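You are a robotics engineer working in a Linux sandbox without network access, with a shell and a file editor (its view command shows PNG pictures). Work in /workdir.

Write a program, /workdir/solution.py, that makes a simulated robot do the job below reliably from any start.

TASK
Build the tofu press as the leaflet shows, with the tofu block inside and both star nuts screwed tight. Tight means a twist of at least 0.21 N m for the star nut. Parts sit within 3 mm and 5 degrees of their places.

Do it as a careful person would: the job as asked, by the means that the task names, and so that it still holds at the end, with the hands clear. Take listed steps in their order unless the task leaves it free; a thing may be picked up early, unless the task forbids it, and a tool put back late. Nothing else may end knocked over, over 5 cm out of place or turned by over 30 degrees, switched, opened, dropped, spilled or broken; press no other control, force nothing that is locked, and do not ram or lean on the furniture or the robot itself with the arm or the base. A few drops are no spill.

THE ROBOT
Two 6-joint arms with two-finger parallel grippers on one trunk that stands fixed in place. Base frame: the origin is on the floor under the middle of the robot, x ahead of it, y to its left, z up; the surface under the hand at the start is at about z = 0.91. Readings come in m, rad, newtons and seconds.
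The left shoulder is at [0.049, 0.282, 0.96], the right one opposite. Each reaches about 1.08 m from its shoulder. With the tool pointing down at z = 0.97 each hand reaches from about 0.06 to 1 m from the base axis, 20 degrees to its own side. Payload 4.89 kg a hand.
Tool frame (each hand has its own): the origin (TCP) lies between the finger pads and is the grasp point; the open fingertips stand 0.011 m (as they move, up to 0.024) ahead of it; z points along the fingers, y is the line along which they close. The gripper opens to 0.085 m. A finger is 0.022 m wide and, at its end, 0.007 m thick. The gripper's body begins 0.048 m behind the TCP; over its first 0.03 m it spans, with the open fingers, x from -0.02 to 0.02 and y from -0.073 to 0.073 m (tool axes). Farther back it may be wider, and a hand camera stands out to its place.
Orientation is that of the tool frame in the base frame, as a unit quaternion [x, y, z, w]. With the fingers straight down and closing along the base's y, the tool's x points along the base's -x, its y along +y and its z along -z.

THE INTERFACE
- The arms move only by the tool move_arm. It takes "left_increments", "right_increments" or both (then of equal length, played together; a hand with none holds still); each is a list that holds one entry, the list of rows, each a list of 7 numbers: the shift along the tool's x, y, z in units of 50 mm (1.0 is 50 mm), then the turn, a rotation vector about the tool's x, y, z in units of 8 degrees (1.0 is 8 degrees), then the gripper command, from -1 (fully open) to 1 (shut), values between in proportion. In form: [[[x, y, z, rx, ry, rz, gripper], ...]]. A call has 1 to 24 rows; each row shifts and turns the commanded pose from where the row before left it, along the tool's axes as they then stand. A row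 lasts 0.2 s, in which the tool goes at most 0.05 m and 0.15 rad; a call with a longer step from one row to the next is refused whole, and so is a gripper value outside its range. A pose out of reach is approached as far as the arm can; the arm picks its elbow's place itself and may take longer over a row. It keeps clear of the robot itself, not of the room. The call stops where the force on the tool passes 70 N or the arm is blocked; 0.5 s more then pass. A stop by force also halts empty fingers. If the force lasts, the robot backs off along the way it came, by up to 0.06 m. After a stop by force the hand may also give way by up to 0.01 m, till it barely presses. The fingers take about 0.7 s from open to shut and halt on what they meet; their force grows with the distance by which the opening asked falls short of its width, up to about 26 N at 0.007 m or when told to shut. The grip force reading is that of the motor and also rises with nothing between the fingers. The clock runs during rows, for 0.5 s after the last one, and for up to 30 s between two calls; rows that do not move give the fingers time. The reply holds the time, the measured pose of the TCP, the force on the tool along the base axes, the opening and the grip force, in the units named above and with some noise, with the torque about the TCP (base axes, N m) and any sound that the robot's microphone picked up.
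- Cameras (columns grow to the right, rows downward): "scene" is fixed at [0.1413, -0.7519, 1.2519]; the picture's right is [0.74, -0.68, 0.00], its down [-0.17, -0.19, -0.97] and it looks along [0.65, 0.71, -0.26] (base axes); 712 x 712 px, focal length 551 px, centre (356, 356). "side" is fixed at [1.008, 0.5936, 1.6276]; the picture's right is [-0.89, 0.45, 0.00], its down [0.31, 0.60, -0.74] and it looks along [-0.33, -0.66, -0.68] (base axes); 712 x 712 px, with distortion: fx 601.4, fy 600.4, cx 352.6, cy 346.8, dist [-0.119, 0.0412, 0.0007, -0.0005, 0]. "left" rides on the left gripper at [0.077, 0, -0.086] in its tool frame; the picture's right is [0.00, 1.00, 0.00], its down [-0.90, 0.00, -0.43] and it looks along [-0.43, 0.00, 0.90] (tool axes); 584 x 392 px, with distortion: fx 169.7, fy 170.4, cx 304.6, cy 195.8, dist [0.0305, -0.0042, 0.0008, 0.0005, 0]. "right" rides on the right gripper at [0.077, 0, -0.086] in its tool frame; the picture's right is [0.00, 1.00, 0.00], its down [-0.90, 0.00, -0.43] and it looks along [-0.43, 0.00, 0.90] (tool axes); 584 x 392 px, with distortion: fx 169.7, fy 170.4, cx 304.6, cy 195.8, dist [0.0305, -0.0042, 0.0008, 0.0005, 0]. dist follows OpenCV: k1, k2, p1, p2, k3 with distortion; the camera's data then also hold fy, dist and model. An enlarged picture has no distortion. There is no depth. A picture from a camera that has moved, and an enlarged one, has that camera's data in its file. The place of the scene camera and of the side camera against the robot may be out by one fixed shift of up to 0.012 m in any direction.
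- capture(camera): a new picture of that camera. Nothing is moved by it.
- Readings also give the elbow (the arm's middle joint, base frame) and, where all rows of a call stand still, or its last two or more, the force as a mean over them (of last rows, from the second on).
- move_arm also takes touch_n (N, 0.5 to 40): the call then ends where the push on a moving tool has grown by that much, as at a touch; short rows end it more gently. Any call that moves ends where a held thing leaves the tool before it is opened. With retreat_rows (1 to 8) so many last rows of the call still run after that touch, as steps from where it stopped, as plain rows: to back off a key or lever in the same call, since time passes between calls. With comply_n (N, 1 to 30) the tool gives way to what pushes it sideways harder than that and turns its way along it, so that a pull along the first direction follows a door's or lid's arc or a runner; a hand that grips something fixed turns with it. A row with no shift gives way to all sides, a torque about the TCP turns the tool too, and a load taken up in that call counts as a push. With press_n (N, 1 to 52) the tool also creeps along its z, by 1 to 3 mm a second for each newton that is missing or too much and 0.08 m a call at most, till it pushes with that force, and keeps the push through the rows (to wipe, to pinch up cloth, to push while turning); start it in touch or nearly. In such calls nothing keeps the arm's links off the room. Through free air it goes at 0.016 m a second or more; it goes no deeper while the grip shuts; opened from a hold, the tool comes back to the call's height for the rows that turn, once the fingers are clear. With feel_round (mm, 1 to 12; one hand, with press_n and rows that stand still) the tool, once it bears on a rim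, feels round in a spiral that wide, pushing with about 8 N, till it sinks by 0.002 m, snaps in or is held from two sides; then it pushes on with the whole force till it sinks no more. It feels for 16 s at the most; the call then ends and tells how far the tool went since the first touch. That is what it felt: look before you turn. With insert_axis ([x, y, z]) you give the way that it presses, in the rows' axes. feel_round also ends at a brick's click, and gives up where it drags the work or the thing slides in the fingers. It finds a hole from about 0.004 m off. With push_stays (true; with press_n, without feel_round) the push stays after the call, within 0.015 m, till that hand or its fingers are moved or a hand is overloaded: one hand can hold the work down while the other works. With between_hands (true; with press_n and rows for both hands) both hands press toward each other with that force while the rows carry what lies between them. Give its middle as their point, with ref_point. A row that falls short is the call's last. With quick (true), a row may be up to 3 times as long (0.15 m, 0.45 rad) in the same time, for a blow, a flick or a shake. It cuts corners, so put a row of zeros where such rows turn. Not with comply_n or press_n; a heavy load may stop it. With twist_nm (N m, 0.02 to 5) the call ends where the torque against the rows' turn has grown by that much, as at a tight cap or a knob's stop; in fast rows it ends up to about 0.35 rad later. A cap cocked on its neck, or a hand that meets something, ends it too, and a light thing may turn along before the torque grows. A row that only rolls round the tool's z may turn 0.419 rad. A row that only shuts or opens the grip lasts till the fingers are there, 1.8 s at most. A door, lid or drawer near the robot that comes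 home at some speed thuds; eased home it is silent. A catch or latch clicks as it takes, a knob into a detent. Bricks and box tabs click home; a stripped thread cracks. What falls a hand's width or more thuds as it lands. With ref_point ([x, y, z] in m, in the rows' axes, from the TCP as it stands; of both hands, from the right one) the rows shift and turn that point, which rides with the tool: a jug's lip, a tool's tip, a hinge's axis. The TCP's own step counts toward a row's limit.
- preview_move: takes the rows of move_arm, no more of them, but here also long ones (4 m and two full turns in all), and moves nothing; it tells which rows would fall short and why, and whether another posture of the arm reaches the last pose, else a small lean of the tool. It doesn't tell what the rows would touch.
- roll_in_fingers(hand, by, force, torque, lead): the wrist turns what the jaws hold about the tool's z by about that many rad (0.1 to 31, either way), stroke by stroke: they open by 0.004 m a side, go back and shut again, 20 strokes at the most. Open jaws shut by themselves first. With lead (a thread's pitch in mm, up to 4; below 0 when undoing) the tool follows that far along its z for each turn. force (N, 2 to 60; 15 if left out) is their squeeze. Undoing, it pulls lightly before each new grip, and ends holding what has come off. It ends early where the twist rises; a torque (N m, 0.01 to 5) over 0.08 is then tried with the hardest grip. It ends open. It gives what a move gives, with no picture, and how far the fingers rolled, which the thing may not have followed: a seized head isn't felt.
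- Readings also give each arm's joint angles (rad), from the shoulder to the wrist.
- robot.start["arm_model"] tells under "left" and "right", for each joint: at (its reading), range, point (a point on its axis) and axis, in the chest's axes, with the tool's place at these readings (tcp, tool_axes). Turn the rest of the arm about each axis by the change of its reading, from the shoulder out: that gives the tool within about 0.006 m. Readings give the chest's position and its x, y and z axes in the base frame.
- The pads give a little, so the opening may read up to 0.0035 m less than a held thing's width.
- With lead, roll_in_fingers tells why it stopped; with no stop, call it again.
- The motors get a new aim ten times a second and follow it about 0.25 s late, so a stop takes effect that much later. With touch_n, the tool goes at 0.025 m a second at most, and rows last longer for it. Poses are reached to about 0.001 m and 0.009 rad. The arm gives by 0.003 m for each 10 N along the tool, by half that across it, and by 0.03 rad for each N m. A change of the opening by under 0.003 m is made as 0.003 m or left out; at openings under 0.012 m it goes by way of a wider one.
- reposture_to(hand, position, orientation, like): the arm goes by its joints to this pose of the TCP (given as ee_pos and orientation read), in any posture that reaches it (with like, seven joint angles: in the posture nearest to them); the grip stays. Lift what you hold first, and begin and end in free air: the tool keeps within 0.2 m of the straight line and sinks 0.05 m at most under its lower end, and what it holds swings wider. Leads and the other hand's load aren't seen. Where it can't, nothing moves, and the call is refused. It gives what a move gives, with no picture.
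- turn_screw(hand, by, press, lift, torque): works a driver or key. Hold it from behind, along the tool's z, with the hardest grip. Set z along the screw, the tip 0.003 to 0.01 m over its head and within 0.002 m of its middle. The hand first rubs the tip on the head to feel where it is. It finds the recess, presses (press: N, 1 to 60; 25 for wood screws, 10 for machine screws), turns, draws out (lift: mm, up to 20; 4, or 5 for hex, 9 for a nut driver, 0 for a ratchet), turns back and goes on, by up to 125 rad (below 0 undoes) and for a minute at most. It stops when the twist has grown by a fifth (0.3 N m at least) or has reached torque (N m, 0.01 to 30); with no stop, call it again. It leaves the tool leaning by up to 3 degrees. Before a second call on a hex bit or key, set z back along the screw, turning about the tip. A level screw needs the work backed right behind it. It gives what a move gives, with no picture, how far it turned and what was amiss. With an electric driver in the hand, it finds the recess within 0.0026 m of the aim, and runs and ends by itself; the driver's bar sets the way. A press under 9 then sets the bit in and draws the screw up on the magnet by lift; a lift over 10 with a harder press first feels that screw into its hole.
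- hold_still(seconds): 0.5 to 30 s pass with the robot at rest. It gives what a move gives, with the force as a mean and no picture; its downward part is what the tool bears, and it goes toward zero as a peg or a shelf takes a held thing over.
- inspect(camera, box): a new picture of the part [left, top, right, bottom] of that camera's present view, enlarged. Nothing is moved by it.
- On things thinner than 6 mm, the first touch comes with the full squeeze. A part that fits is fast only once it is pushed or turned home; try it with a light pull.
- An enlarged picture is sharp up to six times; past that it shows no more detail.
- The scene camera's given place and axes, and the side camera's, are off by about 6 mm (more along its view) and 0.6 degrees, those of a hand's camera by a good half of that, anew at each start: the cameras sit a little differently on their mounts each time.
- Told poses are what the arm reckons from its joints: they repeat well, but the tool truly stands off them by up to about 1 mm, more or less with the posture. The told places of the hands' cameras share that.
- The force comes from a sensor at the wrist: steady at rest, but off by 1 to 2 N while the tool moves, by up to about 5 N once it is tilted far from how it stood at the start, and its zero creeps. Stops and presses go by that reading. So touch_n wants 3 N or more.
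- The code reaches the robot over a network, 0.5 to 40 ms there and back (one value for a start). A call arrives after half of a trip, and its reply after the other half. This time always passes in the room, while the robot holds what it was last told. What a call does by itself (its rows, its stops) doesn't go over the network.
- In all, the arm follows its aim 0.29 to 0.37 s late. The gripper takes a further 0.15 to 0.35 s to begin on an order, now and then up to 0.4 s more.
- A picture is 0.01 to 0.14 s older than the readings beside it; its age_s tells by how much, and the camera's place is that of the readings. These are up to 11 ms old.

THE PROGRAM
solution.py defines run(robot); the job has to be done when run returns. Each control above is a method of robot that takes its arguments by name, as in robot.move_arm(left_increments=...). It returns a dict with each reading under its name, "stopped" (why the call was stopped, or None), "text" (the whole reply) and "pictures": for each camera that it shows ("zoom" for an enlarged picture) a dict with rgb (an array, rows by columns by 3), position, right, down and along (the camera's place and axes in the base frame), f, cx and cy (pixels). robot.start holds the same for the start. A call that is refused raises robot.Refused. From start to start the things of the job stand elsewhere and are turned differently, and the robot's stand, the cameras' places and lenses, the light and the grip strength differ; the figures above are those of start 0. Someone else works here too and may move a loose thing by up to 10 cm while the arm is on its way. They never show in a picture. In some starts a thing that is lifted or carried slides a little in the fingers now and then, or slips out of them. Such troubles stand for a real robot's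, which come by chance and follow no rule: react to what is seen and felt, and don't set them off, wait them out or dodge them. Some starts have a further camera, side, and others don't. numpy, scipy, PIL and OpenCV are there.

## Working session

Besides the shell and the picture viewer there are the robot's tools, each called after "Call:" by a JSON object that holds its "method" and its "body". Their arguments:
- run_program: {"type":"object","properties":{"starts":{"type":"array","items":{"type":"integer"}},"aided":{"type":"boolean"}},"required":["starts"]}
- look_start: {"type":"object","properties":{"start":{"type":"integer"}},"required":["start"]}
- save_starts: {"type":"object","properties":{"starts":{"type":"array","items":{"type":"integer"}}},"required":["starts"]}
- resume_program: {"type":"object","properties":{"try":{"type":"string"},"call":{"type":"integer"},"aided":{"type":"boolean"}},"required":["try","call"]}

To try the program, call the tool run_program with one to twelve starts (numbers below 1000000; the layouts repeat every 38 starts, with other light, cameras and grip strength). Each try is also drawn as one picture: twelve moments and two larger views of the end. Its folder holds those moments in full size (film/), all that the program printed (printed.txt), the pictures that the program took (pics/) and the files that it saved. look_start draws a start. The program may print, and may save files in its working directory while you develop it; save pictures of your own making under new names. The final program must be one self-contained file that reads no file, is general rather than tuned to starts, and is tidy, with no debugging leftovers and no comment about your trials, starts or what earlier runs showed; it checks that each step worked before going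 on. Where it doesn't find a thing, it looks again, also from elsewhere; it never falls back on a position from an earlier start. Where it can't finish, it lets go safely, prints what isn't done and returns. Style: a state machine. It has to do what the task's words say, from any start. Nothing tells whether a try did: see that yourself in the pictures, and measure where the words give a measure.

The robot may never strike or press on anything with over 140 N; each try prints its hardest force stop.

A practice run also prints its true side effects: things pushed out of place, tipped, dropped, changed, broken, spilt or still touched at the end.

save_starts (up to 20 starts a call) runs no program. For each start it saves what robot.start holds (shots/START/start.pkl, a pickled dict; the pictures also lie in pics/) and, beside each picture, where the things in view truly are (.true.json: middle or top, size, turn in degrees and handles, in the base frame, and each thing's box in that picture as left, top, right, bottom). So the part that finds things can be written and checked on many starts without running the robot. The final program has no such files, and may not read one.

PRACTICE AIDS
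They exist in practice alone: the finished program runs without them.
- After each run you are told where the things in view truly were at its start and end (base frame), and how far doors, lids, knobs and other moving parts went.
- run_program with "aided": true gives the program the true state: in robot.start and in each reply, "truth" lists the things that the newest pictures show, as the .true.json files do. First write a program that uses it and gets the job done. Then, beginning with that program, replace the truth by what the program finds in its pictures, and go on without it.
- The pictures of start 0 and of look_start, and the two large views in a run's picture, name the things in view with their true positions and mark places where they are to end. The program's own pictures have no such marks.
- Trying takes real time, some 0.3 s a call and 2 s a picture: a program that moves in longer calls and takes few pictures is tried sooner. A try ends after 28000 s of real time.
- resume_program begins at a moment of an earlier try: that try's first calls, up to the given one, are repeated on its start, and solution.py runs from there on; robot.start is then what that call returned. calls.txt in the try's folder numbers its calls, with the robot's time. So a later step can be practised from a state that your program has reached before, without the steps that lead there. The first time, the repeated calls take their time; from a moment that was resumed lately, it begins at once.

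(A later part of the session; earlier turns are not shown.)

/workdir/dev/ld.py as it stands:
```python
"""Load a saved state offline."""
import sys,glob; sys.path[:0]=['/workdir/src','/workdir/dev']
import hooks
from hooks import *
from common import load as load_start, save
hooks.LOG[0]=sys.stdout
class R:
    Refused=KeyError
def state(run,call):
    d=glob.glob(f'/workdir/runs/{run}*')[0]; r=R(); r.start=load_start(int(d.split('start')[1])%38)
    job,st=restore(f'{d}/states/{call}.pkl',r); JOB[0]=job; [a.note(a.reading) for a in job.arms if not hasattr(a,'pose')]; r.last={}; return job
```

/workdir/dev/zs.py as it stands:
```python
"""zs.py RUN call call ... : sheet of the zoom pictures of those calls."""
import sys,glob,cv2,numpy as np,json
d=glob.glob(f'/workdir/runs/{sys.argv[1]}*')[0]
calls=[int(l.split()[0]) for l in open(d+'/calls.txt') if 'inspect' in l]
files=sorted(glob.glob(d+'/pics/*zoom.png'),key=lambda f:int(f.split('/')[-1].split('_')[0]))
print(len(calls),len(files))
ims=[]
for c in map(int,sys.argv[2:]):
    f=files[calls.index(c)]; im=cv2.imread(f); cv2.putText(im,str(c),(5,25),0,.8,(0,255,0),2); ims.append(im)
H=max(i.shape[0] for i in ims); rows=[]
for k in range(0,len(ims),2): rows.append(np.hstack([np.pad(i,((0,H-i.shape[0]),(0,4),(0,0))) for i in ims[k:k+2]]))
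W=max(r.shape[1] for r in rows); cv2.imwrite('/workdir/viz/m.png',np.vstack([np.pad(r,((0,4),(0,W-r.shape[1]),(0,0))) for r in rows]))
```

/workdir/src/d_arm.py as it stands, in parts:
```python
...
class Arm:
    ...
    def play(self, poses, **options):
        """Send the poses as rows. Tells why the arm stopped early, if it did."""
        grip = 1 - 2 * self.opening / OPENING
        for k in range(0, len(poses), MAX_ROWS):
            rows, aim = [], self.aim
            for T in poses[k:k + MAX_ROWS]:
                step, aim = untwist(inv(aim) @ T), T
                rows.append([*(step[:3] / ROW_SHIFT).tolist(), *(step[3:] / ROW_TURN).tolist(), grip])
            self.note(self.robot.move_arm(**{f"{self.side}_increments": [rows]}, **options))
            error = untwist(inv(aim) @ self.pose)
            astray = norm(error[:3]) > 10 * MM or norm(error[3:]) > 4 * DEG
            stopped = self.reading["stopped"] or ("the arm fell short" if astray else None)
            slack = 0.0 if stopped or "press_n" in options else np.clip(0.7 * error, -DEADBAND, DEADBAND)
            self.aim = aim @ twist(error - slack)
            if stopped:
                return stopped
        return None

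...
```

View /workdir/viz/m.png

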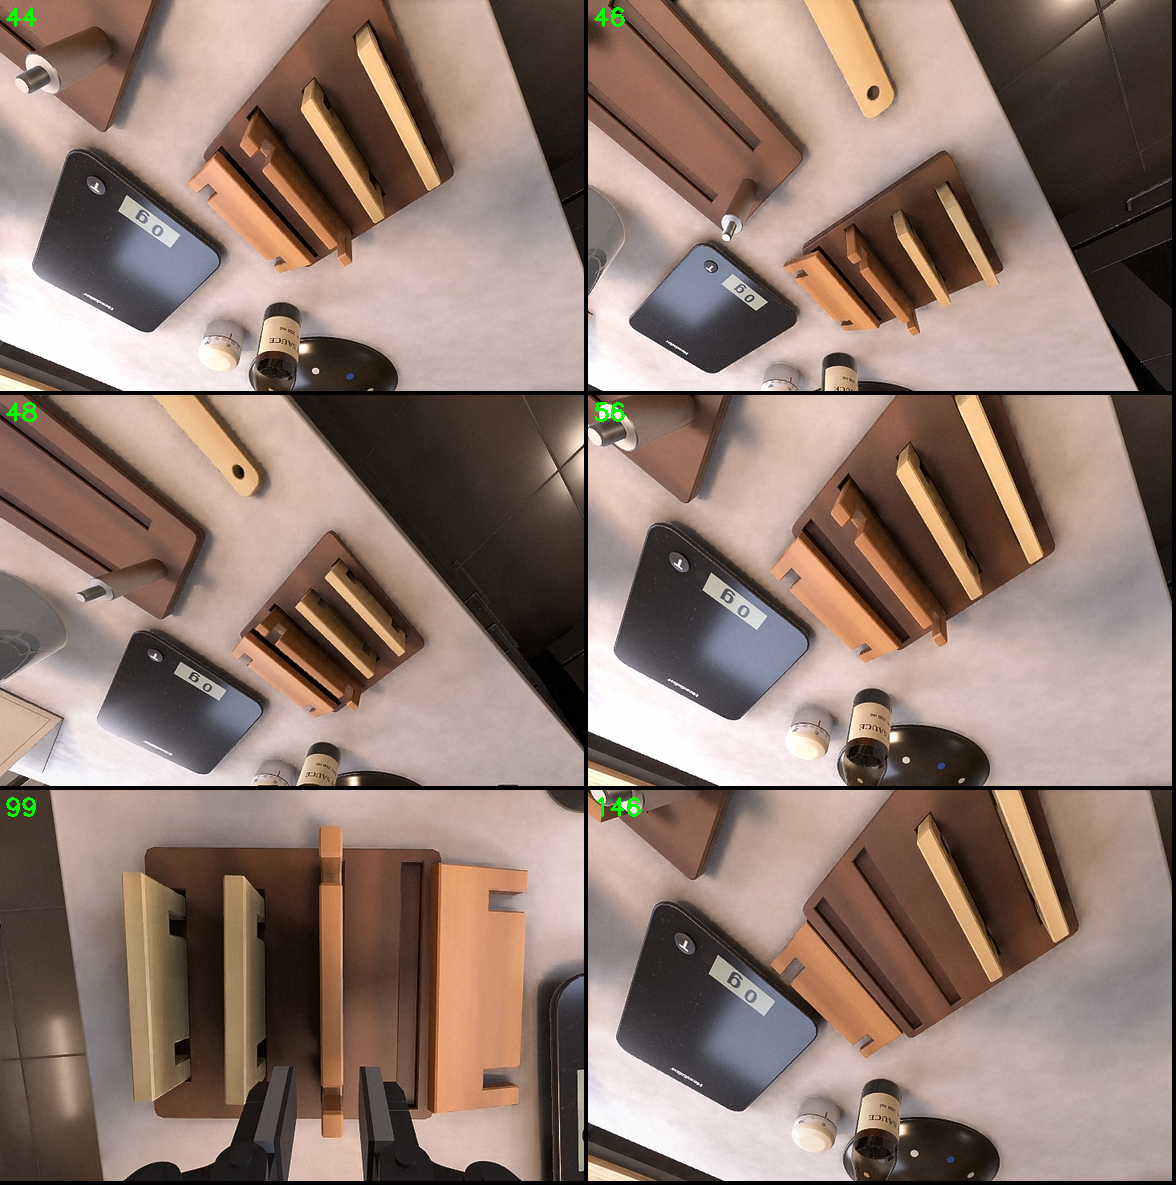

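```bash
cd /workdir && cat src/f_plan.py
```

```text
from e_scene import *  # build:drop


# ---------------------------------------------------------------------------
# Choosing how to take hold
# ---------------------------------------------------------------------------

HOVER = 3.5 * MM
OPEN_BY, RELEASE_BY = 12 * MM, 6 * MM
STAND_OFF = 30 * MM
STEEPEST = 56 * DEG
HANDS_APART = 3 * MM

Hold = collections.namedtuple("Hold", "cost arm tool width opening")
Plan = collections.namedtuple("Plan", "cost arm tool width opening seat")
Pull = collections.namedtuple("Pull", "cost thing handle hold step angle")
Drag = collections.namedtuple("Drag", "cost arm tool step")
Rescue = collections.namedtuple("Rescue", "cost first second meeting")


def holds(kind, arms):
    """The ways to hold a kind of part: the tool's pose in the part's frame, at a cost."""
    grip = kind.grip
    for arm, spin, offset, tilt in itertools.product(arms, kind.turns, grip.offsets, grip.tilts):
        tool = (spin @ shift(offset * MM, 0, grip.height * MM) @ downward(0, tilt * DEG)
                @ shift(z=-fingertip(grip.width * MM)))
        cost = grip.offsets.index(offset) + grip.tilts.index(tilt) + 3 * arms.index(arm)
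        yield Hold(cost, arm, tool, grip.width * MM, grip.width * MM + OPEN_BY)


def pinches(kind, arms):
    """All ways to get a kind of part between the pads, from any side."""
    middle = shift(*kind.middle)
    plain = [Faces(middle @ spin, kind.grip.width) for spin in kind.turns[:len(kind.turns) // 2]]
    plain.append(Faces(middle @ turn(x=math.pi / 2), kind.size[2] / MM))
    for faces, angle in itertools.product(plain + kind.faces, range(0, 360, 15)):
        frame, width, room = faces.frame @ turn(y=angle * DEG), faces.width * MM, min(faces.room * MM, OPEN_BY)
        x, y, z = apply(inv(frame), kind.shape.point).T
        for offset in np.array([0, -15, 15, -30, 30, -42, 42]) * MM:
            pads = [z[(np.abs(x - offset) < 7 * MM) & (np.abs(y - side * width / 2) < 1.1 * MM)] for side in (-1, 1)]
            for depth, cost in ((14, 0), (8.5, 1), (6, 3)) if min(map(len, pads)) else ():
                tool = frame @ shift(offset, 0, max(map(min, pads)) + depth * MM - fingertip(width))
                cost += abs(offset) / (15 * MM) + (OPEN_BY - room) / (1.5 * MM)
                if clearance(kind.shape.point, hand_shape(width + 3 * MM).boxes_at(tool)) > 0.6 * MM:
                    for arm, spin in itertools.product(arms, (turn(), turn(z=math.pi))):
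                        yield Hold(cost, arm, tool @ spin, width, width + room)


def backed(kind, hold, margin):
    """The tool's pose in the part's frame, drawn back from a hold till the fingertips are clear by the margin."""
    x, _, z = apply(inv(hold.tool), kind.shape.point).T
    return hold.tool @ shift(z=z[np.abs(x) < 15 * MM].min() - fingertip(hold.width) - margin)


def lean(T):
    """How far a tool is from pointing straight down."""
    return math.acos(np.clip(-T[2, 2], -1, 1))


def first_lift(kind):
    """How far a part has to go straight up to come free."""
    return kind.size[2] + 6 * MM if kind in (LONG, SHORT) else 20 * MM


def lowest_carry(kind):
    """How far down on the base the fingers can take a part: those that it fills the mould with stay outside."""
    seat = kind.seats[0][2, 3]
    return max(seat, (WALL_TOP + 2 - kind.grip.height) * MM) if kind in (GRID, TOFU) else seat


def at_seat(kind, plan, base):
    """The tool's pose at which a plan lets go of the part."""
    return base @ shift(z=lowest_carry(kind) - plan.seat[2, 3]) @ plan.seat @ plan.tool


def cheapest(options):
    return sorted((option for option in options if option.cost < math.inf), key=lambda option: option.cost)


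def dearer(option, cost):
    return option._replace(cost=option.cost + cost)


def slid(pull, share=1.0):
    """The move that a thing has made after this share of a pull."""
    return about(pull.thing.pose[:3, 3], shift(*pull.step * share) @ turn(z=pull.angle * share))


class Planner:
    """Picks an arm and a hold that reach and keep the hand clear, both where a part is and where it goes."""

    def __init__(self, scene, arms):
        self.scene, self.shoulders = scene, np.array([arm.shoulder for arm in arms])
        self.kit = self.fore = None
        self.random, self.whim = np.random.default_rng(0), 0

    def note_kit(self):
        """Nothing unknown stands between the robot and the parts that were seen."""
        points = np.vstack([part.points for part in self.scene.parts if part.kind is not SCALE])
        self.kit, self.fore = hull(points), hull(np.vstack([points, self.shoulders]))

    def reach_cost(self, arm, T, lift):
        slack = min(arm.kinematics.slack(T), arm.kinematics.slack(shift(z=lift) @ T))
        return max(0.0, 30 * MM - slack) / (8 * MM) if slack > 6 * MM else math.inf

    def room_cost(self, arm, T, gap, points):
        """The cost of the hand standing at a pose, from what it comes near."""
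        if not arm.kinematics.allows(T, 0):
            return math.inf
        boxes = hand_shape(gap).boxes_at(T)
        corners = lattice(boxes)
        room = clearance(points[np.linalg.norm(points - T[:3, 3], axis=1) < 0.2], boxes)
        if room < 0 or corners[:, 2].min() < COUNTER + MM:
            return math.inf
        beyond = outside(self.fore, corners[corners[:, 2] < TRANSIT])
        return max(0.0, 5 * MM - room) / MM + max(0.0, beyond - 25 * MM) / (5 * MM) + self.whim * self.random.random()

    def seat_cost(self, kind, plan, base, points):
        return self.room_cost(plan.arm, at_seat(kind, plan, base), plan.width + RELEASE_BY, points)

    def placings(self, part, seats, arms, base):
        """The plans whose arm reaches the seat with the base at this pose, the cheapest first."""
        kind, plans = part.kind, []
        for hold, (rank, seat) in itertools.product(holds(kind, arms), enumerate(seats)):
            for plan in (Plan(*hold, seat @ spin) for spin in kind.turns):
                lift = kind.entry + 2 * HOVER - lowest_carry(kind)
                plans.append(dearer(plan, 3 * rank + self.reach_cost(plan.arm, at_seat(kind, plan, base), lift)))
        return cheapest(plans)

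    def plan(self, part, seats, arms, moved=None, move=np.eye(4)):
        """The best plan for a part, or None. The rack or the base may be thought of as moved."""
        base = self.scene.first(BASE)
        place = (move if moved is base else np.eye(4)) @ base.pose
        start = (move if moved and moved is part.carrier else np.eye(4)) @ part.pose
        points = np.vstack([apply(move, other.points) if moved and moved in (other, other.carrier) else other.points
                            for other in self.scene.others(part)])
        plans = [dearer(plan, self.reach_cost(plan.arm, start @ plan.tool, first_lift(part.kind)))
                 for plan in self.placings(part, seats, arms, place) if lean(start @ plan.tool) < STEEPEST]
        best = Plan(math.inf, *[None] * 5)
        for plan in cheapest(plans):
            if plan.cost >= best.cost:
                break
            cost = plan.cost + self.seat_cost(part.kind, plan, place, points)
            if cost < best.cost:
                rolls = [plan.arm.kinematics.roll(T) for T in (start @ plan.tool, at_seat(part.kind, plan, place))]
                cost += self.room_cost(plan.arm, start @ plan.tool, plan.opening, points) + np.ptp(rolls) / 3
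            if cost < best.cost:
                best = plan._replace(cost=cost)
        return best if best.arm else None

    def pull(self, part, seats, arms):
        """The least slide of the rack or the base that gives a plan for the part, or None."""
        pulls = []
        for thing in [self.scene.first(BASE)] + ([part.carrier] if part.carrier else []):
            toward = self.shoulders.mean(0) - thing.pose[:3, 3]
            angles = (0, -12, 12, -24, 24) if thing.kind is RACK else (0,)
            for swing, length, angle in itertools.product(range(-60, 61, 20), (15, 25, 35, 44), angles):
                step = turn(z=swing * DEG)[:3, :3] @ unit(toward * [1, 1, 0]) * length * MM
                pulls.append(Pull((length + abs(angle)) / 6, thing, None, None, step, angle * DEG))
        best = Pull(math.inf, *[None] * 5)
        for pull in cheapest(pulls):
            if pull.cost >= best.cost:
                break
            if not self.can_slide(pull):
                continue
            plan = self.plan(part, seats, arms, pull.thing, slid(pull))
            if plan and pull.cost + plan.cost < best.cost:
                handle, hold = self.handle(pull, arms)
                if handle:
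                    best = pull._replace(cost=pull.cost + plan.cost, handle=handle, hold=hold)
        return best if best.thing else None

    def can_slide(self, pull):
        """Whether a slide stays near the thing's first place, off the other parts and within the kit."""
        thing = pull.thing
        total = slid(pull) @ thing.pose
        if norm((total - thing.home)[:2, 3]) > 45 * MM or abs(heading(inv(thing.home) @ total)) > 25 * DEG:
            return False
        outline = [(thing.pose, thing.kind.size / 2)]
        points = self.scene.points(thing) * [1, 1, 0] + COUNTER * UP
        least = min(clearance(points, outline), 3 * MM)
        return (least > -4 * MM
                and all(clearance(apply(inv(slid(pull, share)), points), outline) >= least for share in (0.3, 0.6, 1))
                and outside(self.fore, apply(slid(pull), lattice(outline))) < 8 * MM)

    def handle(self, pull, arms):
        """The part by which a thing is best slid, and the hold on it."""
        thing = pull.thing
        handles = self.scene.riders(thing, BAR) or [thing] if thing.kind is BASE else self.scene.riders(thing)
        best = (math.inf, None, None)
        for handle in handles:
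            points = np.vstack([part.points for part in self.scene.parts if part is not handle])
            for hold in holds(handle.kind, arms):
                T = handle.pose @ hold.tool
                cost = (hold.cost + norm((T - thing.pose)[:2, 3]) / (20 * MM)
                        + self.reach_cost(hold.arm, T, 40 * MM) + self.reach_cost(hold.arm, slid(pull) @ T, 40 * MM))
                if cost < best[0] and abs(hold.arm.kinematics.roll(T)) + abs(pull.angle) < 2.85:
                    cost += self.room_cost(hold.arm, T, hold.opening, points)
                    best = (cost, handle, hold) if cost < best[0] else best
        return best[1:]

    def setting(self, part, hold):
        """The cost of setting a held part down upright at its home, and the tool's pose for it."""
        points = self.scene.points(part)
        options = [(math.inf, None)]
        if clearance(points, part.kind.shape.boxes_at(shift(z=2 * MM) @ part.home)) > -MM:
            for T in (part.home @ spin @ hold.tool for spin in part.kind.turns):
                if lean(T) < STEEPEST:
                    cost = lean(T) / (12 * DEG) + self.reach_cost(hold.arm, T, 30 * MM)
                    options.append((cost + self.room_cost(hold.arm, T, hold.width + RELEASE_BY, points), T))
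        return min(options, key=lambda option: option[0])

    def pickings(self, part, arms):
        """The pinches that get at a part as it lies, the cheapest first."""
        kind, options = part.kind, []
        points, relief = self.scene.points(part), Relief(self.scene.boxes(part))
        for hold in pinches(kind, arms):
            T, gap = part.pose @ hold.tool, hold.opening
            cost = lean(T) / (12 * DEG) + self.reach_cost(hold.arm, T, 25 * MM) if lean(T) < STEEPEST else math.inf
            if cost < math.inf and relief.gap(lattice(hand_shape(gap).boxes_at(T), (-1, 0, 1))) > 1.2 * MM:
                cost += self.room_cost(hold.arm, T, gap, points)
                cost += self.room_cost(hold.arm, part.pose @ backed(kind, hold, STAND_OFF), gap, points) / 4
                options.append(dearer(hold, cost))
        return cheapest(options)

    def rescue(self, part, seats, arms):
        """How to right a part that lies wrong: by setting it down upright, or by handing it to the other hand."""
        kind, points, base = part.kind, self.scene.points(part), self.scene.first(BASE).pose
        firsts = self.pickings(part, arms)
        if kind in (LONG, SHORT):
            options = []
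            seconds = [dearer(plan, self.seat_cost(kind, plan, base, points))
                       for plan in self.placings(part, seats, arms, base)]
        else:
            options = [Rescue(hold.cost + self.setting(part, hold)[0], hold, None, None) for hold in firsts]
            seconds = [dearer(hold, 8 + self.setting(part, hold)[0]) for hold in holds(kind, arms)]
        best = min(options + [Rescue(math.inf, None, None, None)], key=lambda option: option.cost)
        pairs = [Rescue(first.cost + second.cost + 30 * max(0.0, -first.tool[:3, 2] @ second.tool[:3, 2]) ** 3,
                        first, second, None)
                 for first, second in itertools.product(firsts, seconds) if first.arm is not second.arm]
        for pair in cheapest(pairs)[:6000]:
            if pair.cost >= best.cost - 1:
                break
            pair = dearer(pair, self.crowding(kind, pair.first, pair.second))
            if pair.cost < best.cost - 1:
                best = min([best] + self.meetings(pair), key=lambda option: option.cost)
        return best if best.cost < math.inf else None

    @staticmethod
    def crowding(kind, first, second):
        """The cost of two hands holding one part, from how near they come to each other."""
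        giver = hand_shape((first.width + first.opening) / 2).boxes_at(first.tool)
        room = math.inf
        for gap, tool in ((second.width, second.tool), (second.opening, backed(kind, second, 0))):
            taker = hand_shape(gap).boxes_at(tool)
            for a, b in ((giver, taker), (taker, giver)):
                room = min(room, clearance(lattice(a, (-1, 0, 1)), b))
                if room < HANDS_APART:
                    return math.inf
        return max(0.0, 15 * MM - room) / (2 * MM)

    def meetings(self, pair):
        """The rescue with the best pose of the part for its hand-over, over the middle of the kit; or nothing."""
        giver, taker = pair.first, pair.second
        across = unit(giver.tool[:3, 2] - taker.tool[:3, 2])
        down = giver.tool[:3, 2] + taker.tool[:3, 2] + 0.01 * taker.tool[:3, 0]
        down = unit(down - across * (down @ across))
        frame = pose((giver.tool + taker.tool)[:3, 3] / 2, np.stack([across, np.cross(down, across), down], 1))
        middle = np.mean([self.scene.first(kind).home[:3, 3] for kind in (BASE, TOFU, LID)], 0)
        way = math.atan2(*(taker.arm.shoulder - giver.arm.shoulder)[1::-1])
        for swing, roll in sorted(itertools.product((0, 20, -20, 40, -40), (0, 20, -20, 45, -45)), key=norm):
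            T = shift(*middle[:2], TRANSIT + 20 * MM) @ downward(way + swing * DEG) @ turn(x=roll * DEG) @ inv(frame)
            stances = [(hold.arm.kinematics, T @ hold.tool) for hold in (giver, taker)]
            if all(joints.allows(tool, 40 * MM) and abs(joints.roll(tool)) < 2.8 for joints, tool in stances):
                return [pair._replace(cost=pair.cost + norm((swing, roll)) / 20, meeting=T)]
        return []

    def drag(self, part, arms):
        """Where to press on a part that the fingers can't get at, and the slide that gives it most room; or None."""
        points, boxes = self.scene.points(part), part.kind.shape.boxes_at(part.pose)
        middle, outline = apply(part.pose, part.kind.middle), part.points[::4]
        beside = points[points[:, 2] > outline[:, 2].min() + 3 * MM]
        tree, relief = cKDTree(beside[:, :2]), Relief(self.scene.boxes(part))
        jam = min(relief.gap(outline), 0) - 2 * MM
        slides = []
        for way, length in itertools.product(np.c_[circle(1, 16), np.zeros(16)], np.arange(0, 91, 15) * MM):
            step = way * length
            if (all(relief.gap(outline + share * step) > jam for share in (0.25, 0.5, 0.75, 1))
                    and outside(self.kit, [middle + step]) <= max(outside(self.kit, [middle]), 5 * MM)):
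                room = min(tree.query(outline[:, :2] + step[:2])[0].min(), 25 * MM)
                slides.append(Drag((length / 8 - room) / MM + 3 * self.whim * self.random.random(), None, None, step))
        top = middle - Relief(boxes).gap(middle[None]) * UP
        for slide in cheapest(slides)[:12]:
            options = []
            for arm, azimuth, tilt in itertools.product(arms, range(0, 360, 30), (0, 20, 35)):
                T = shift(*top) @ downward(azimuth * DEG, tilt * DEG) @ shift(z=-fingertip(0))
                cost = sum(self.reach_cost(arm, U, 30 * MM) + self.room_cost(arm, U, 0, beside[beside[:, 2] > top[2]])
                           for U in (T, shift(*slide.step) @ T))
                options.append(Drag(cost + tilt / 10, arm, T, slide.step))
            if cheapest(options):
                return cheapest(options)[0]
        return None
```

View /workdir/runs/057_start126/film.png

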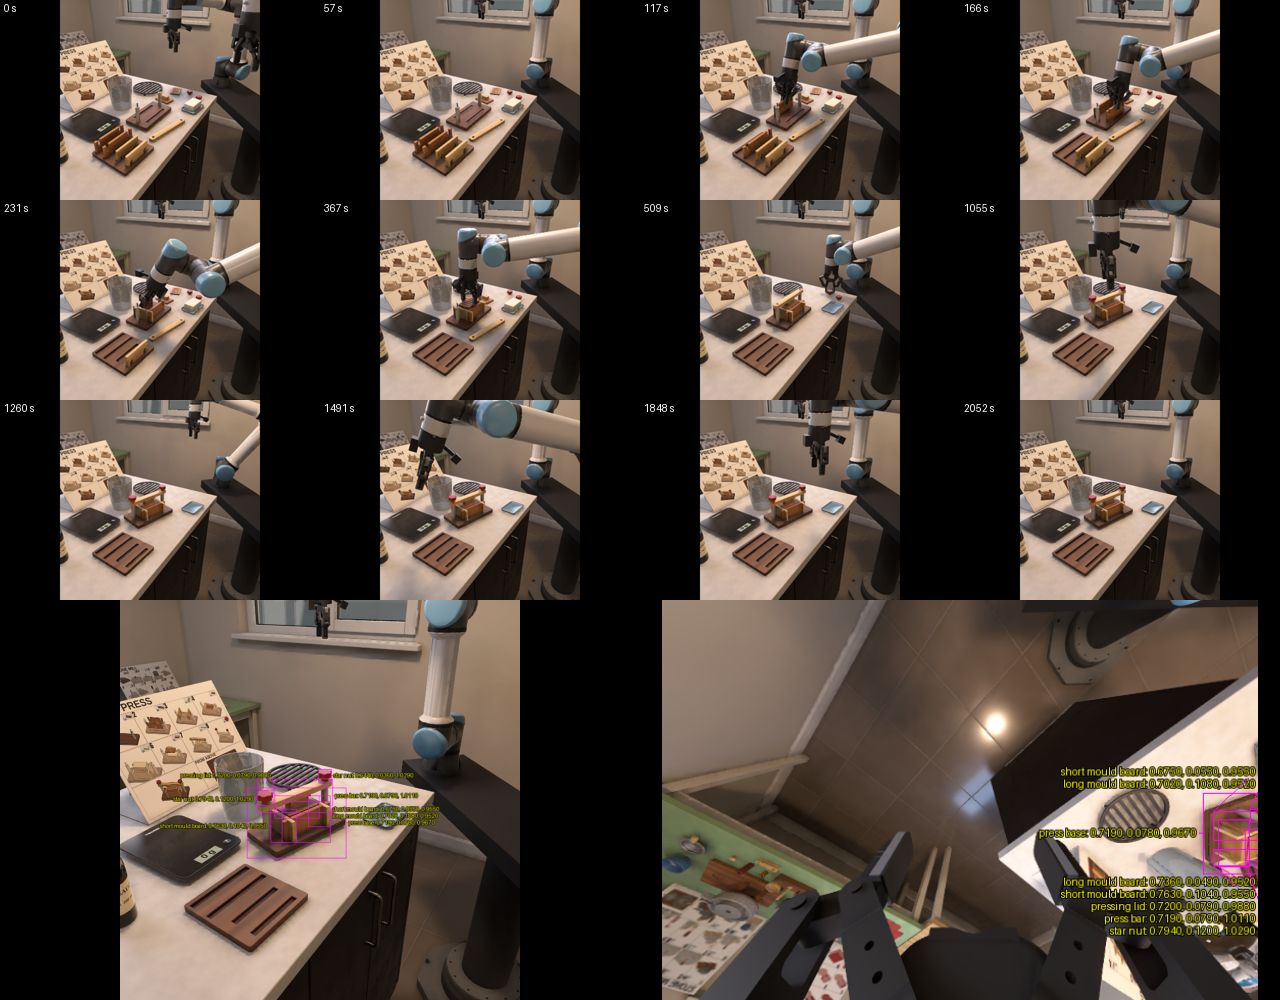

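```bash
cd /workdir && awk '{printf "%s:%s:%s ", $1,$2,$4}' runs/057_start126/calls.txt | sed 's/move_arm/m/g; s/inspect/I/g' | cut -c2200-5200; echo; cat src/e_scene.py
```

```text
31.9:I 197:332.0:I 198:333.9:m 199:335.6:m 200:335.6:I 201:335.7:I 202:341.9:m 203:347.1:m 204:347.1:I 205:348.1:m 206:349.9:m 207:352.1:m 208:353.8:m 209:354.7:m 210:360.1:m 211:360.1:I 212:360.1:I 213:362.8:m 214:364.5:m 215:364.5:I 216:364.6:I 217:366.6:m 218:368.3:m 219:368.4:I 220:368.4:I 221:370.5:m 222:372.2:m 223:372.2:I 224:372.3:I 225:377.4:m 226:377.4:I 227:378.6:m 228:380.9:m 229:380.9:I 230:382.9:m 231:384.3:m 232:386.0:m 233:386.0:I 234:387.1:m 235:391.6:m 236:391.6:I 237:391.7:I 238:394.2:m 239:396.0:m 240:396.0:I 241:396.0:I 242:397.8:m 243:401.2:m 244:401.2:I 245:401.2:I 246:403.2:m 247:404.9:m 248:405.0:I 249:405.0:I 250:411.2:m 251:411.2:I 252:412.3:m 253:414.4:m 254:415.9:m 255:417.6:m 256:418.6:m 257:423.9:m 258:423.9:I 259:424.0:I 260:426.5:m 261:428.2:m 262:428.2:I 263:428.3:I 264:431.5:m 265:431.5:I 266:431.6:I 267:434.3:m 268:436.0:m 269:436.1:I 270:436.1:I 271:442.4:m 272:445.9:m 273:445.9:I 274:447.0:m 275:448.9:m 276:450.4:m 277:452.2:m 278:453.1:m 279:457.0:m 280:457.1:I 281:457.1:I 282:459.5:m 283:461.2:m 284:461.2:I 285:461.3:I 286:463.2:m 287:465.4:m 288:465.4:I 289:465.4:I 290:467.7:m 291:468.6:m 292:468.7:I 293:468.7:I 294:470.5:m 295:470.5:I 296:470.6:I 297:472.3:m 298:472.3:I 299:472.4:I 300:474.3:m 301:475.4:m 302:477.3:m 303:477.3:I 304:477.4:I 305:479.7:m 306:480.6:m 307:480.7:I 308:480.7:I 309:482.6:m 310:483.7:m 311:485.6:m 312:485.7:I 313:485.7:I 314:488.1:m 315:489.1:m 316:489.1:I 317:489.1:I 318:491.1:m 319:495.2:m 320:495.2:I 321:495.3:I 322:497.4:m 323:499.2:m 324:499.2:I 325:499.2:I 326:504.8:m 327:504.9:I 328:505.8:m 329:508.0:m 330:509.3:m 331:511.0:m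 332:511.9:m 333:517.5:m 334:518.6:m 335:518.6:I 336:518.7:I 337:521.0:m 338:522.7:m 339:522.8:I 340:522.8:I 341:524.6:m 342:525.8:m 343:528.1:m 344:596.0:roll_in_fingers 345:669.7:roll_in_fingers 346:671.2:m 347:673.2:m 348:674.1:m 349:675.0:m 350:677.6:m 351:679.5:m 352:679.6:I 353:679.6:I 354:685.7:m 355:685.8:I 356:686.8:m 357:688.9:m 358:691.1:m 359:692.8:m 360:693.8:m 361:698.5:m 362:698.5:I 363:698.6:I 364:700.9:m 365:702.6:m 366:702.7:I 367:702.7:I 368:704.3:m 369:704.4:I 370:704.4:I 371:706.2:m 372:707.4:m 373:709.7:m 374:776.5:roll_in_fingers 375:876.6:roll_in_fingers 376:878.8:m 377:880.7:m 378:881.6:m 379:884.2:m 380:886.1:m 381:886.2:I 382:886.2:I 383:887.6:m 384:889.7:m 385:894.2:m 386:894.2:I 387:907.4:m 388:907.4:I 389:922.0:m 390:922.1:I 391:936.8:m 392:936.8:I 393:949.9:m 394:949.9:I 395:963.6:m 396:963.6:I 397:977.3:m 398:977.3:I 399:989.9:m 400:989.9:I 401:1004.2:m 402:1004.2:I 403:1018.2:m 404:1018.2:I 405:1029.5:m 406:1029.5:I 407:1041.8:m 408:1041.8:I 409:1054.8:m 410:1054.8:I 411:1067.0:m 412:1067.0:I 413:1080.8:m 414:1080.8:I 415:1095.0:m 416:1095.0:I 417:1108.1:m 418:1108.1:I 419:1122.8:m 420:1122.8:I 421:1138.2:m 422:1138.2:I 423:1148.6:m 424:1148.6:I 425:1160.5:m 426:1160.5:I 427:1173.5:m 428:1177.4:m 429:1177.4:I 430:1188.3:m 431:1188.3:I 432:1200.9:m 433:1200.9:I 434:1213.8:m 435:1213.8:I 436:1224.5:m 437:1224.5:I 438:1237.

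from c_xsearch import *  # build:drop
from d_arm import *  # build:drop


# ---------------------------------------------------------------------------
# What is known of the things on the counter
# ---------------------------------------------------------------------------

class Part:
    """A thing that rests on the counter or rides on a carrier: the base, the rack or an arm.

    Its home is where it was first seen. One that has fallen keeps the views that tell how it lies.
    """

    def __init__(self, kind, T, carrier=None):
        self.kind = kind
        self.put(T, carrier)
        self.origin = (carrier, self.local)

    def put(self, T, carrier, views=()):
        self.carrier, self.views = carrier, list(views)
        self.local = inv(carrier.pose) @ T if carrier else T

    @property
    def pose(self):
        return self.carrier.pose @ self.local if self.carrier else self.local

    @property
    def home(self):
        carrier, local = self.origin
        return carrier.pose @ local if carrier else local

    @property
    def at_home(self):
        return self.kind.sits(self.pose, self.home)

    @property
    def points(self):
        return apply(self.pose, self.kind.shape.point)


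def on_counter(T):
    return shift(*T[:2, 3], COUNTER) @ turn(z=heading(T))


def racked_boards():
    """The boards that a full rack holds, with their poses in it."""
    return [(kind, shift(0, y * MM, RACK_FLOOR * MM)) for kind in (LONG, SHORT) for y in RACK_SLOTS[kind.name]]


def loaded(kind, riders):
    shape = Shape().join(kind.shape, np.eye(4))
    for rider, local in riders:
        shape.join(rider.shape, local)
    return shape


class Scene:
    """All parts that have been found, and the ways to find them in a view."""

    def __init__(self):
        self.parts = []

    def first(self, kind):
        return next((part for part in self.parts if part.kind is kind), None)

    def missing(self, kinds):
        return [kind for kind in kinds if sum(part.kind is kind for part in self.parts) < max(1, len(kind.seats))]

    def riders(self, carrier, kind=None):
        return [part for part in self.parts if part.carrier is carrier and kind in (None, part.kind)]

    def loose(self, kind):
        return [part for part in self.parts
                if part.kind is kind and (part.carrier is None or part.carrier is self.first(RACK))]

    def shape(self, part):
        return loaded(part.kind, [(rider.kind, rider.local) for rider in self.riders(part)])

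    def others(self, part):
        return [other for other in self.parts if part is None or part not in (other, other.carrier)]

    def boxes(self, without=None):
        return [box for part in self.others(without) for box in part.kind.shape.boxes_at(part.pose)]

    def points(self, without=None):
        return np.vstack([part.points for part in self.others(without)] or [np.zeros((0, 3))])

    def measure(self, view, part, T, reach, sigma=FLAT):
        """Fit a part and its riders to a view, starting from this pose. A grip may have left the tofu narrower."""
        shapes = map(tofu_shape, (52, 50.5, 49)) if part.kind is TOFU else [self.shape(part)]
        return best_of(fit([view], shape, T, self.boxes(part), reach, sigma) for shape in shapes)

    def gone(self, view, part):
        """Whether the view shows the place of a part, and the part is not there."""
        result = self.measure(view, part, part.pose, 6 * MM)
        return result.seen > 0.3 and result.firm < 0.75 * part.kind.proof

    def scan(self, view, kinds):
        """Look all over the view for these kinds, and move or add the parts that it shows."""
        sightings = []
        for kind in kinds:
            known = self.first(kind) if kind in (BASE, RACK) else None
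            shape = self.shape(known) if known else loaded(kind, racked_boards() if kind is RACK else [])
            rest = shift(z=COUNTER + (DISH_FLOOR * MM if kind is TOFU else 0))
            reach = 6 * MM if kind.seats else 12 * MM
            for guess in candidates(view, shape, rest, kind.colours, 2 * math.pi if known else kind.period, 4):
                ways = [guess, guess @ turn(z=math.pi)] if known or kind is RACK else [guess]
                result = best_of(fit([view], shape, T, reach=reach) for T in ways
                                 if not known or T[:3, 0] @ known.pose[:3, 0] >= 0)
                if (result.support > kind.proof and result.firm > 0.7 * kind.proof and result.seen > 0.6
                        and view.tint(shape, result.pose, [], kind.colours) > 0.3):
                    sightings.append((result.support, kind, result.pose))
        fresh = []
        for _, kind, T in sorted(sightings, key=lambda sighting: -sighting[0]):
            ways = {part: norm((part.pose - T)[:2, 3]) for part in self.loose(kind) if part not in fresh}
            stale = [part for part, way in ways.items() if way < 25 * MM or self.gone(view, part)]
            taken = [box for part in self.parts if part not in stale and part.carrier not in stale
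                     for box in part.kind.shape.boxes_at(part.pose)]
            if clearance(lattice(kind.shape.boxes_at(T), (-0.8, -0.4, 0, 0.4, 0.8)), taken) < -MM:
                continue
            if stale:
                nearest = min(stale, key=ways.get)
                nearest.origin = nearest.origin if ways[nearest] < 25 * MM else (None, T)
                nearest.put(T, None)
                fresh.append(nearest)
            elif self.missing([kind]):
                fresh.append(self.add(kind, T))
        return fresh

    def add(self, kind, T):
        part = Part(kind, T)
        self.parts.append(part)
        if kind is RACK:
            self.parts += [Part(board, T @ local, part) for board, local in racked_boards()]
        if kind is TOFU:
            self.parts.append(Part(DISH, on_counter(T)))
        return part


# ---------------------------------------------------------------------------
# The cameras
# ---------------------------------------------------------------------------

def told_pose(picture):
    axes = np.stack([picture["right"], picture["down"], picture["along"]], 1)
    return pose(picture["position"], Rotation.from_matrix(axes).as_matrix())


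class Camera:
    def __init__(self, robot, name):
        picture = robot.start["pictures"][name]
        self.robot, self.name, self.told = robot, name, told_pose(picture)
        self.f, self.centre = picture["f"], np.array([picture["cx"], picture["cy"]])
        self.size = np.array(np.shape(picture["rgb"])[1::-1])

    def zoom(self, T, points, margin):
        """An enlarged picture that frames the points, the camera standing at this pose."""
        local = apply(inv(T), points)
        pixels = (local[:, :2] / np.maximum(local[:, 2:], 20 * MM) * self.f + self.centre).clip(0, self.size)
        half = np.minimum(np.maximum(np.ptp(pixels, axis=0) / 2 + margin, self.size / 12 + 1), self.size / 2)
        middle = ((pixels.min(0) + pixels.max(0)) / 2).clip(half, self.size - half)
        box = np.r_[middle - half, middle + half].astype(int).tolist()
        return self.robot.inspect(camera=self.name, box=box)["pictures"]["zoom"]


class FixedCamera(Camera):
    """The scene camera. It is brought into line with a thing that a hand's camera has placed."""

    ERROR = np.r_[[12 * MM] * 3, [0.7 * DEG] * 3]

    def __init__(self, robot):
        super().__init__(robot, "scene")
        self.pose, self.aligned = self.told, False

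    def look(self, points, blinds):
        return View(self.zoom(self.pose, points, 8 if self.aligned else 25), self.pose, blinds)

    def align(self, view, shape, T, boxes):
        """Move the view's camera so that it shows the shape at this pose. Tells whether that worked."""
        pivot = pose(30 * MM * UP, (inv(T) @ view.camera)[:3, :3])
        if self.aligned:
            result = fit([view], shape, T, boxes, 3 * MM, self.ERROR / 6, pivot)
        else:
            starts = [shift(*view.camera[:3, 2] * depth * MM) @ T for depth in (-12, 0, 12)]
            rough = [fit([view], shape, start, boxes, 25 * MM, self.ERROR, pivot).pose for start in starts]
            result = best_of(fit([view], shape, start, boxes, 3 * MM, self.ERROR, pivot) for start in rough)
        view.camera = T @ inv(result.pose) @ view.camera
        self.aligned = result.support > 0.5 and result.seen > 0.3
        self.pose = view.camera if self.aligned else self.told
        return self.aligned


class HandCamera(Camera):
    """A hand's camera and what has been learnt of how it truly sits on its mount."""

    MOUNT_ERROR = np.r_[[3 * MM] * 3, [0.4 * DEG] * 3]
    ARM_ERROR = np.r_[[0.3 * MM] * 3, [0.05 * DEG] * 3]

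    def __init__(self, arm):
        super().__init__(arm.robot, arm.side)
        self.arm, self.calibrated = arm, False
        self.nominal = self.mount = inv(arm.pose) @ self.told

    def look(self, points, margin=8):
        """An enlarged view of those of the points that the hand does not hide. It tells the arm's pose anew."""
        camera = self.arm.pose @ self.mount
        shown = ~hidden(points, camera[:3, 3], self.arm.boxes)
        picture = self.zoom(camera, points[shown] if shown.any() else points, margin)
        self.arm.pose = told_pose(picture) @ inv(self.nominal)
        return View(picture, self.arm.pose @ self.mount, self.arm.boxes)

    def vantage(self, target, distance, azimuth):
        """A tool pose in reach from which the camera looks at the target, as steeply as it can."""
        outward = unit((target - self.arm.shoulder) * [1, 1, 0])
        for lean in np.arange(0, 46, 7.5) * DEG:
            T = turn(*np.cross(outward, UP) * lean) @ downward(azimuth)
            T[:3, 3] = target - T[:3, :3] @ (self.mount[:3, 3] + distance * UP)
            T[2, 3] = max(T[2, 3], TRANSIT)
            if self.arm.kinematics.allows(T, 15 * MM):
                return T
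        return None

    def calibrate(self, views, shape, T, boxes):
        """Learn the mount from views of one resting thing. Tells that thing's pose."""
        tools = [view.camera @ inv(self.mount) for view in views]
        for reach in (22 * MM, 12 * MM, 6 * MM, 2 * MM, 1 * MM):
            sightings = []
            for view, tool in zip(views, tools):
                view.camera = tool @ self.mount
                result = fit([view], shape, T, boxes, reach, LOOSE)
                if result.support > 0.35:
                    spread = np.linalg.inv(result.information + np.diag(LOOSE ** -2)) + np.diag(self.ARM_ERROR ** 2)
                    sightings.append((tool, inv(view.camera) @ result.pose, np.linalg.cholesky(np.linalg.inv(spread))))
            if len(sightings) < 2:
                break

            def solution(p, start=T):
                return self.nominal @ twist(p[:6] * self.MOUNT_ERROR), start @ shift(*p[6:8]) @ turn(z=p[8])

            def residuals(p):
                mount, T = solution(p)
                return np.concatenate([p[:6]] + [untwist(inv(T) @ tool @ mount @ seen) @ root
                                                 for tool, seen, root in sightings])

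            self.mount, T = solution(least_squares(residuals, np.zeros(9), x_scale="jac", loss="soft_l1").x)
        agreeing = [fit([view], shape, T, boxes, MM, FLAT / 200).firm > 0.35 for view in views]
        self.calibrated = len(sightings) > 1 and all(agreeing)
        self.mount = self.mount if self.calibrated else self.nominal
        return T
```

```bash
cd /workdir && python dev/zs.py 057_start126 369 381 386 388 && cat dev/rp.py && grep -n "def candidates" -A62 src/c_vision.py && grep -n "def tint" -A22 src/c_vision.py && grep -n "^BASE\|^RACK\|^SCALE\|^NUT\|^BAR\|^LONG\|^ON_COUNTER" -A3 src/b_*.py
```

```text
241 241
"""Replay of recorded picture pairs through Job.observe."""
import sys,json; sys.path.insert(0,'/workdir/dev')
from ld import *
from PIL import Image
class Tape:
    def __init__(s,run):
        d=glob.glob(f'/workdir/runs/{run}*')[0]
        s.calls=[int(l.split()[0]) for l in open(d+'/calls.txt') if 'inspect' in l]
        s.files=sorted(glob.glob(d+'/pics/*zoom.png'),key=lambda f:int(f.split('/')[-1].split('_')[0]))
    def pic(s,c):
        f=s.files[s.calls.index(c)]; p=json.load(open(f[:-3]+'json')); p['rgb']=np.array(Image.open(f).convert('RGB')); return p
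    def pairs(s,a,b): return [c for c in s.calls if a<=c<=b and c+1 in s.calls]
def stage(job,tape,c,gap=.01):
    q=[tape.pic(c),tape.pic(c+1)]; arm=job.arm
    T=told_pose(q[0])@inv(job.camera.nominal)
    arm.reading=dict(arm.reading,**{arm.side+'_ee_pos':T[:3,3],arm.side+'_orientation':Rotation.from_matrix(T[:3,:3]).as_quat(),arm.side+'_finger_gap':gap})
    arm.note(arm.reading)
    def inspect(**k): return {'pictures':{'zoom':q.pop(0)}}
    job.camera.robot.inspect=inspect; job.watcher.robot.inspect=inspect
def park(job):
    arm=job.arms[1]; spot=arm.shoulder+[0.42,math.copysign(0.26,arm.shoulder[1]),0.32]; T=shift(*spot)@downward(math.pi)
    arm.reading=dict(arm.reading,**{arm.side+'_ee_pos':T[:3,3],arm.side+'_orientation':Rotation.from_matrix(T[:3,:3]).as_quat()}); arm.note(arm.reading)
if __name__=='__main__':
    hooks.LOG[0]=open('/dev/null','w')
    job=state('054_start114',39); tape=Tape('053_start114'); park(job)
    for c in tape.pairs(41,200):
        stage(job,tape,c); job.observe((10 if c==41 else 3)*MM)
        print(c,job.heights()/MM-14,'hand',untwist(job.part.local@job.hold.tool)/U,'seat',(untwist(inv(job.base.pose@job.plan.seat)@job.part.pose)/U)[:2])
195:def candidates(view, shape, rest, colours, period, count):
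196-    """Poses on the counter at which the top outlines and colour of a resting shape suit the picture best."""
197-    outlines = top_outlines(shape, rest)
198-    radius = np.linalg.norm(apply(rest, shape.point)[:, :2], axis=1).max()
199-    cell = np.clip(radius / 30, 2 * MM, 3.5 * MM)
200-    xs, ys = (np.arange(low, high, cell) for low, high in WORKSPACE.T)
201-    ground = np.dstack([*np.meshgrid(xs, ys), np.zeros((len(ys), len(xs)))])
202-    framed = view.frames(ground + outlines[0][0] * UP)
203-    if framed.sum() < 100:
204-        return []
205-    ground, layers = ground[ndimage.find_objects(framed.astype(int))[0]], []
206-    for level, *_ in outlines:
207-        framed = view.frames(ground + level * UP)
208-        plan = cv2.GaussianBlur(view.sample(view.project(ground + level * UP)), (0, 0), 0.6)
209-        dy, dx = np.gradient(plan, axis=(0, 1))
210-        energy = (dx * dx + dy * dy).sum(2) + 3.0 ** 2
211-        layers.append([cv2.GaussianBlur((layer.sum(2) / energy * framed).astype(np.float32), (0, 0), 0.6)
212-                       for layer in (dy * dy - dx * dx, -2 * dx * dy)] + [likeness(plan, colours) * framed])
213-    half = math.ceil(radius / cell) + 1
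214-    best, best_yaw = np.zeros((2, *framed.shape), np.float32)
215-    for yaw in np.linspace(0, period, math.ceil(period * radius / (1.5 * cell)), endpoint=False):
216-        edges = colour = 0
217-        for (_, points, way, share), pictures in zip(outlines, layers):
218-            spots = np.rint(points @ turn(z=yaw)[:2, :2].T / cell).astype(np.int32) + half
219-            kernels = np.zeros((3, 2 * half + 1, 2 * half + 1), np.float32)
220-            for kernel, wave in zip(kernels, (np.cos, np.sin)):
221-                np.add.at(kernel, (spots[:, 1], spots[:, 0]), wave(2 * (way + yaw)) * share)
222-            cv2.fillConvexPoly(kernels[2], cv2.convexHull(spots), 1.0)
223-            kernels[2] *= share.sum() / kernels[2].sum()
224-            a, b, tint = (cv2.filter2D(picture, -1, kernel, borderType=cv2.BORDER_CONSTANT)
225-                          for picture, kernel in zip(pictures, kernels))
226-            edges, colour = edges + a + b, colour + tint
227-        score = edges * np.minimum(colour + 0.05, 0.8)
228-        best_yaw[score > best] = yaw
229-        best = np.maximum(best, score)
230-    rows, columns = np.nonzero((best == ndimage.maximum_filter(best, 9)) & (best > 0.06))
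231-    order = np.argsort(-best[rows, columns])[:count]
232-    return [shift(*ground[r, c, :2]) @ turn(z=best_yaw[r, c]) @ rest for r, c in zip(rows[order], columns[order])]
59:    def tint(self, shape, T, boxes, colours):
60-        """How much of a shape's bulk shows one of the colours."""
61-        points = lattice(shape.boxes_at(T), (-0.6, 0, 0.6))
62-        points = points[self.sees(points, boxes)]
63-        return float(likeness(self.sample(self.project(points)[None]), colours).mean()) if len(points) else 0.0
64-
65-
66-def edges_across(view, pixels, along, across, width):
67-    """The places and strengths of the strongest edges on a line across each pixel."""
68-    steps = np.arange(-2 * width, 2 * width + 1) / 2
69-    line = pixels[:, None] + steps[:, None] * across[:, None]
70-    profile = sum(view.sample(line + k * along[:, None], cv2.INTER_CUBIC) for k in (-0.4, -0.2, 0, 0.2, 0.4)) / 5
71-    slope = np.linalg.norm(profile[:, 2:] - profile[:, :-2], axis=2)
72-    slope *= 50 / np.clip(profile[:, 1:-1, 0], 25, 50)
73-    before, middle, after = slope[:, :-2], slope[:, 1:-1], slope[:, 2:]
74-    peak = middle * ((middle > before) & (middle >= after) & (middle > 0.8))
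75-    place = steps[2:-2] + 0.25 * (before - after) / np.minimum(before - 2 * middle + after, -1e-6)
76-    best = np.argsort(-peak, axis=1)[:, :max(4, width // 3)]
77-    peak = np.take_along_axis(peak, best, 1)
78-    return np.take_along_axis(place, best, 1), peak ** 2 / (peak ** 2 + 2.5 ** 2)
79-
80-
81-class Trace:
12:RACK_FLOOR, DISH_FLOOR = 5, 5
13:RACK_SLOTS = {"long board": (22, 66), "short board": (-22, -66)}
14-
15-
16-def base_shape():
--
148:BASE = Kind("base", base_shape(), ["brown"], 0.47, grip=Grip(18, 72, (-POST_X,), (0, 15, 30)))
149:RACK = Kind("rack", rack_shape(), ["brown", "orange", "yellow"], 0.47, 2 * math.pi)
150-DISH = Kind("dish", dish_shape(), [], 1)
151:SCALE = Kind("scale", scale_shape(), ["dark"], 0.57, 2 * math.pi)
152:LONG = Kind("long board", board_shape(136, 56, NOTCH_X, True), ["orange"], 0.55,
153-            grip=Grip(10, 32, (0, -12, 12, -24), (20, 10, 30, 0, 38, -12)), faces=notch_faces(136, NOTCH_X, 48),
154-            seats=[(0, y, GROOVE_FLOOR, 0) for y in (-GROOVE_Y, GROOVE_Y)], entry=DECK, play=0.4)
155-SHORT = Kind("short board", board_shape(104, 50, GROOVE_Y, False), ["yellow"], 0.55,
--
164:BAR = Kind("bar", bar_shape(), ["yellow"], 0.54, grip=Grip(26, 3.5, (0, -10), (0, 10, -10)),
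165-           seats=[(0, 0, SHOULDER, 0)], entry=STUD_TOP, play=0.5, reversible=True)
166:NUT = Kind("star nut", nut_shape(), ["red"], 0.6, math.pi / 3, grip=Grip(29.7, 9), faces=nut_faces(),
167-           seats=[(x, 0, 108, 0) for x in (-POST_X, POST_X)], entry=STUD_TOP, play=0.5)
168:ON_COUNTER = [BASE, RACK, GRID, TOFU, LID, BAR, NUT]
169-LEAFLET = [LONG, LONG, SHORT, SHORT, GRID, TOFU, LID, BAR, NUT, NUT]
```

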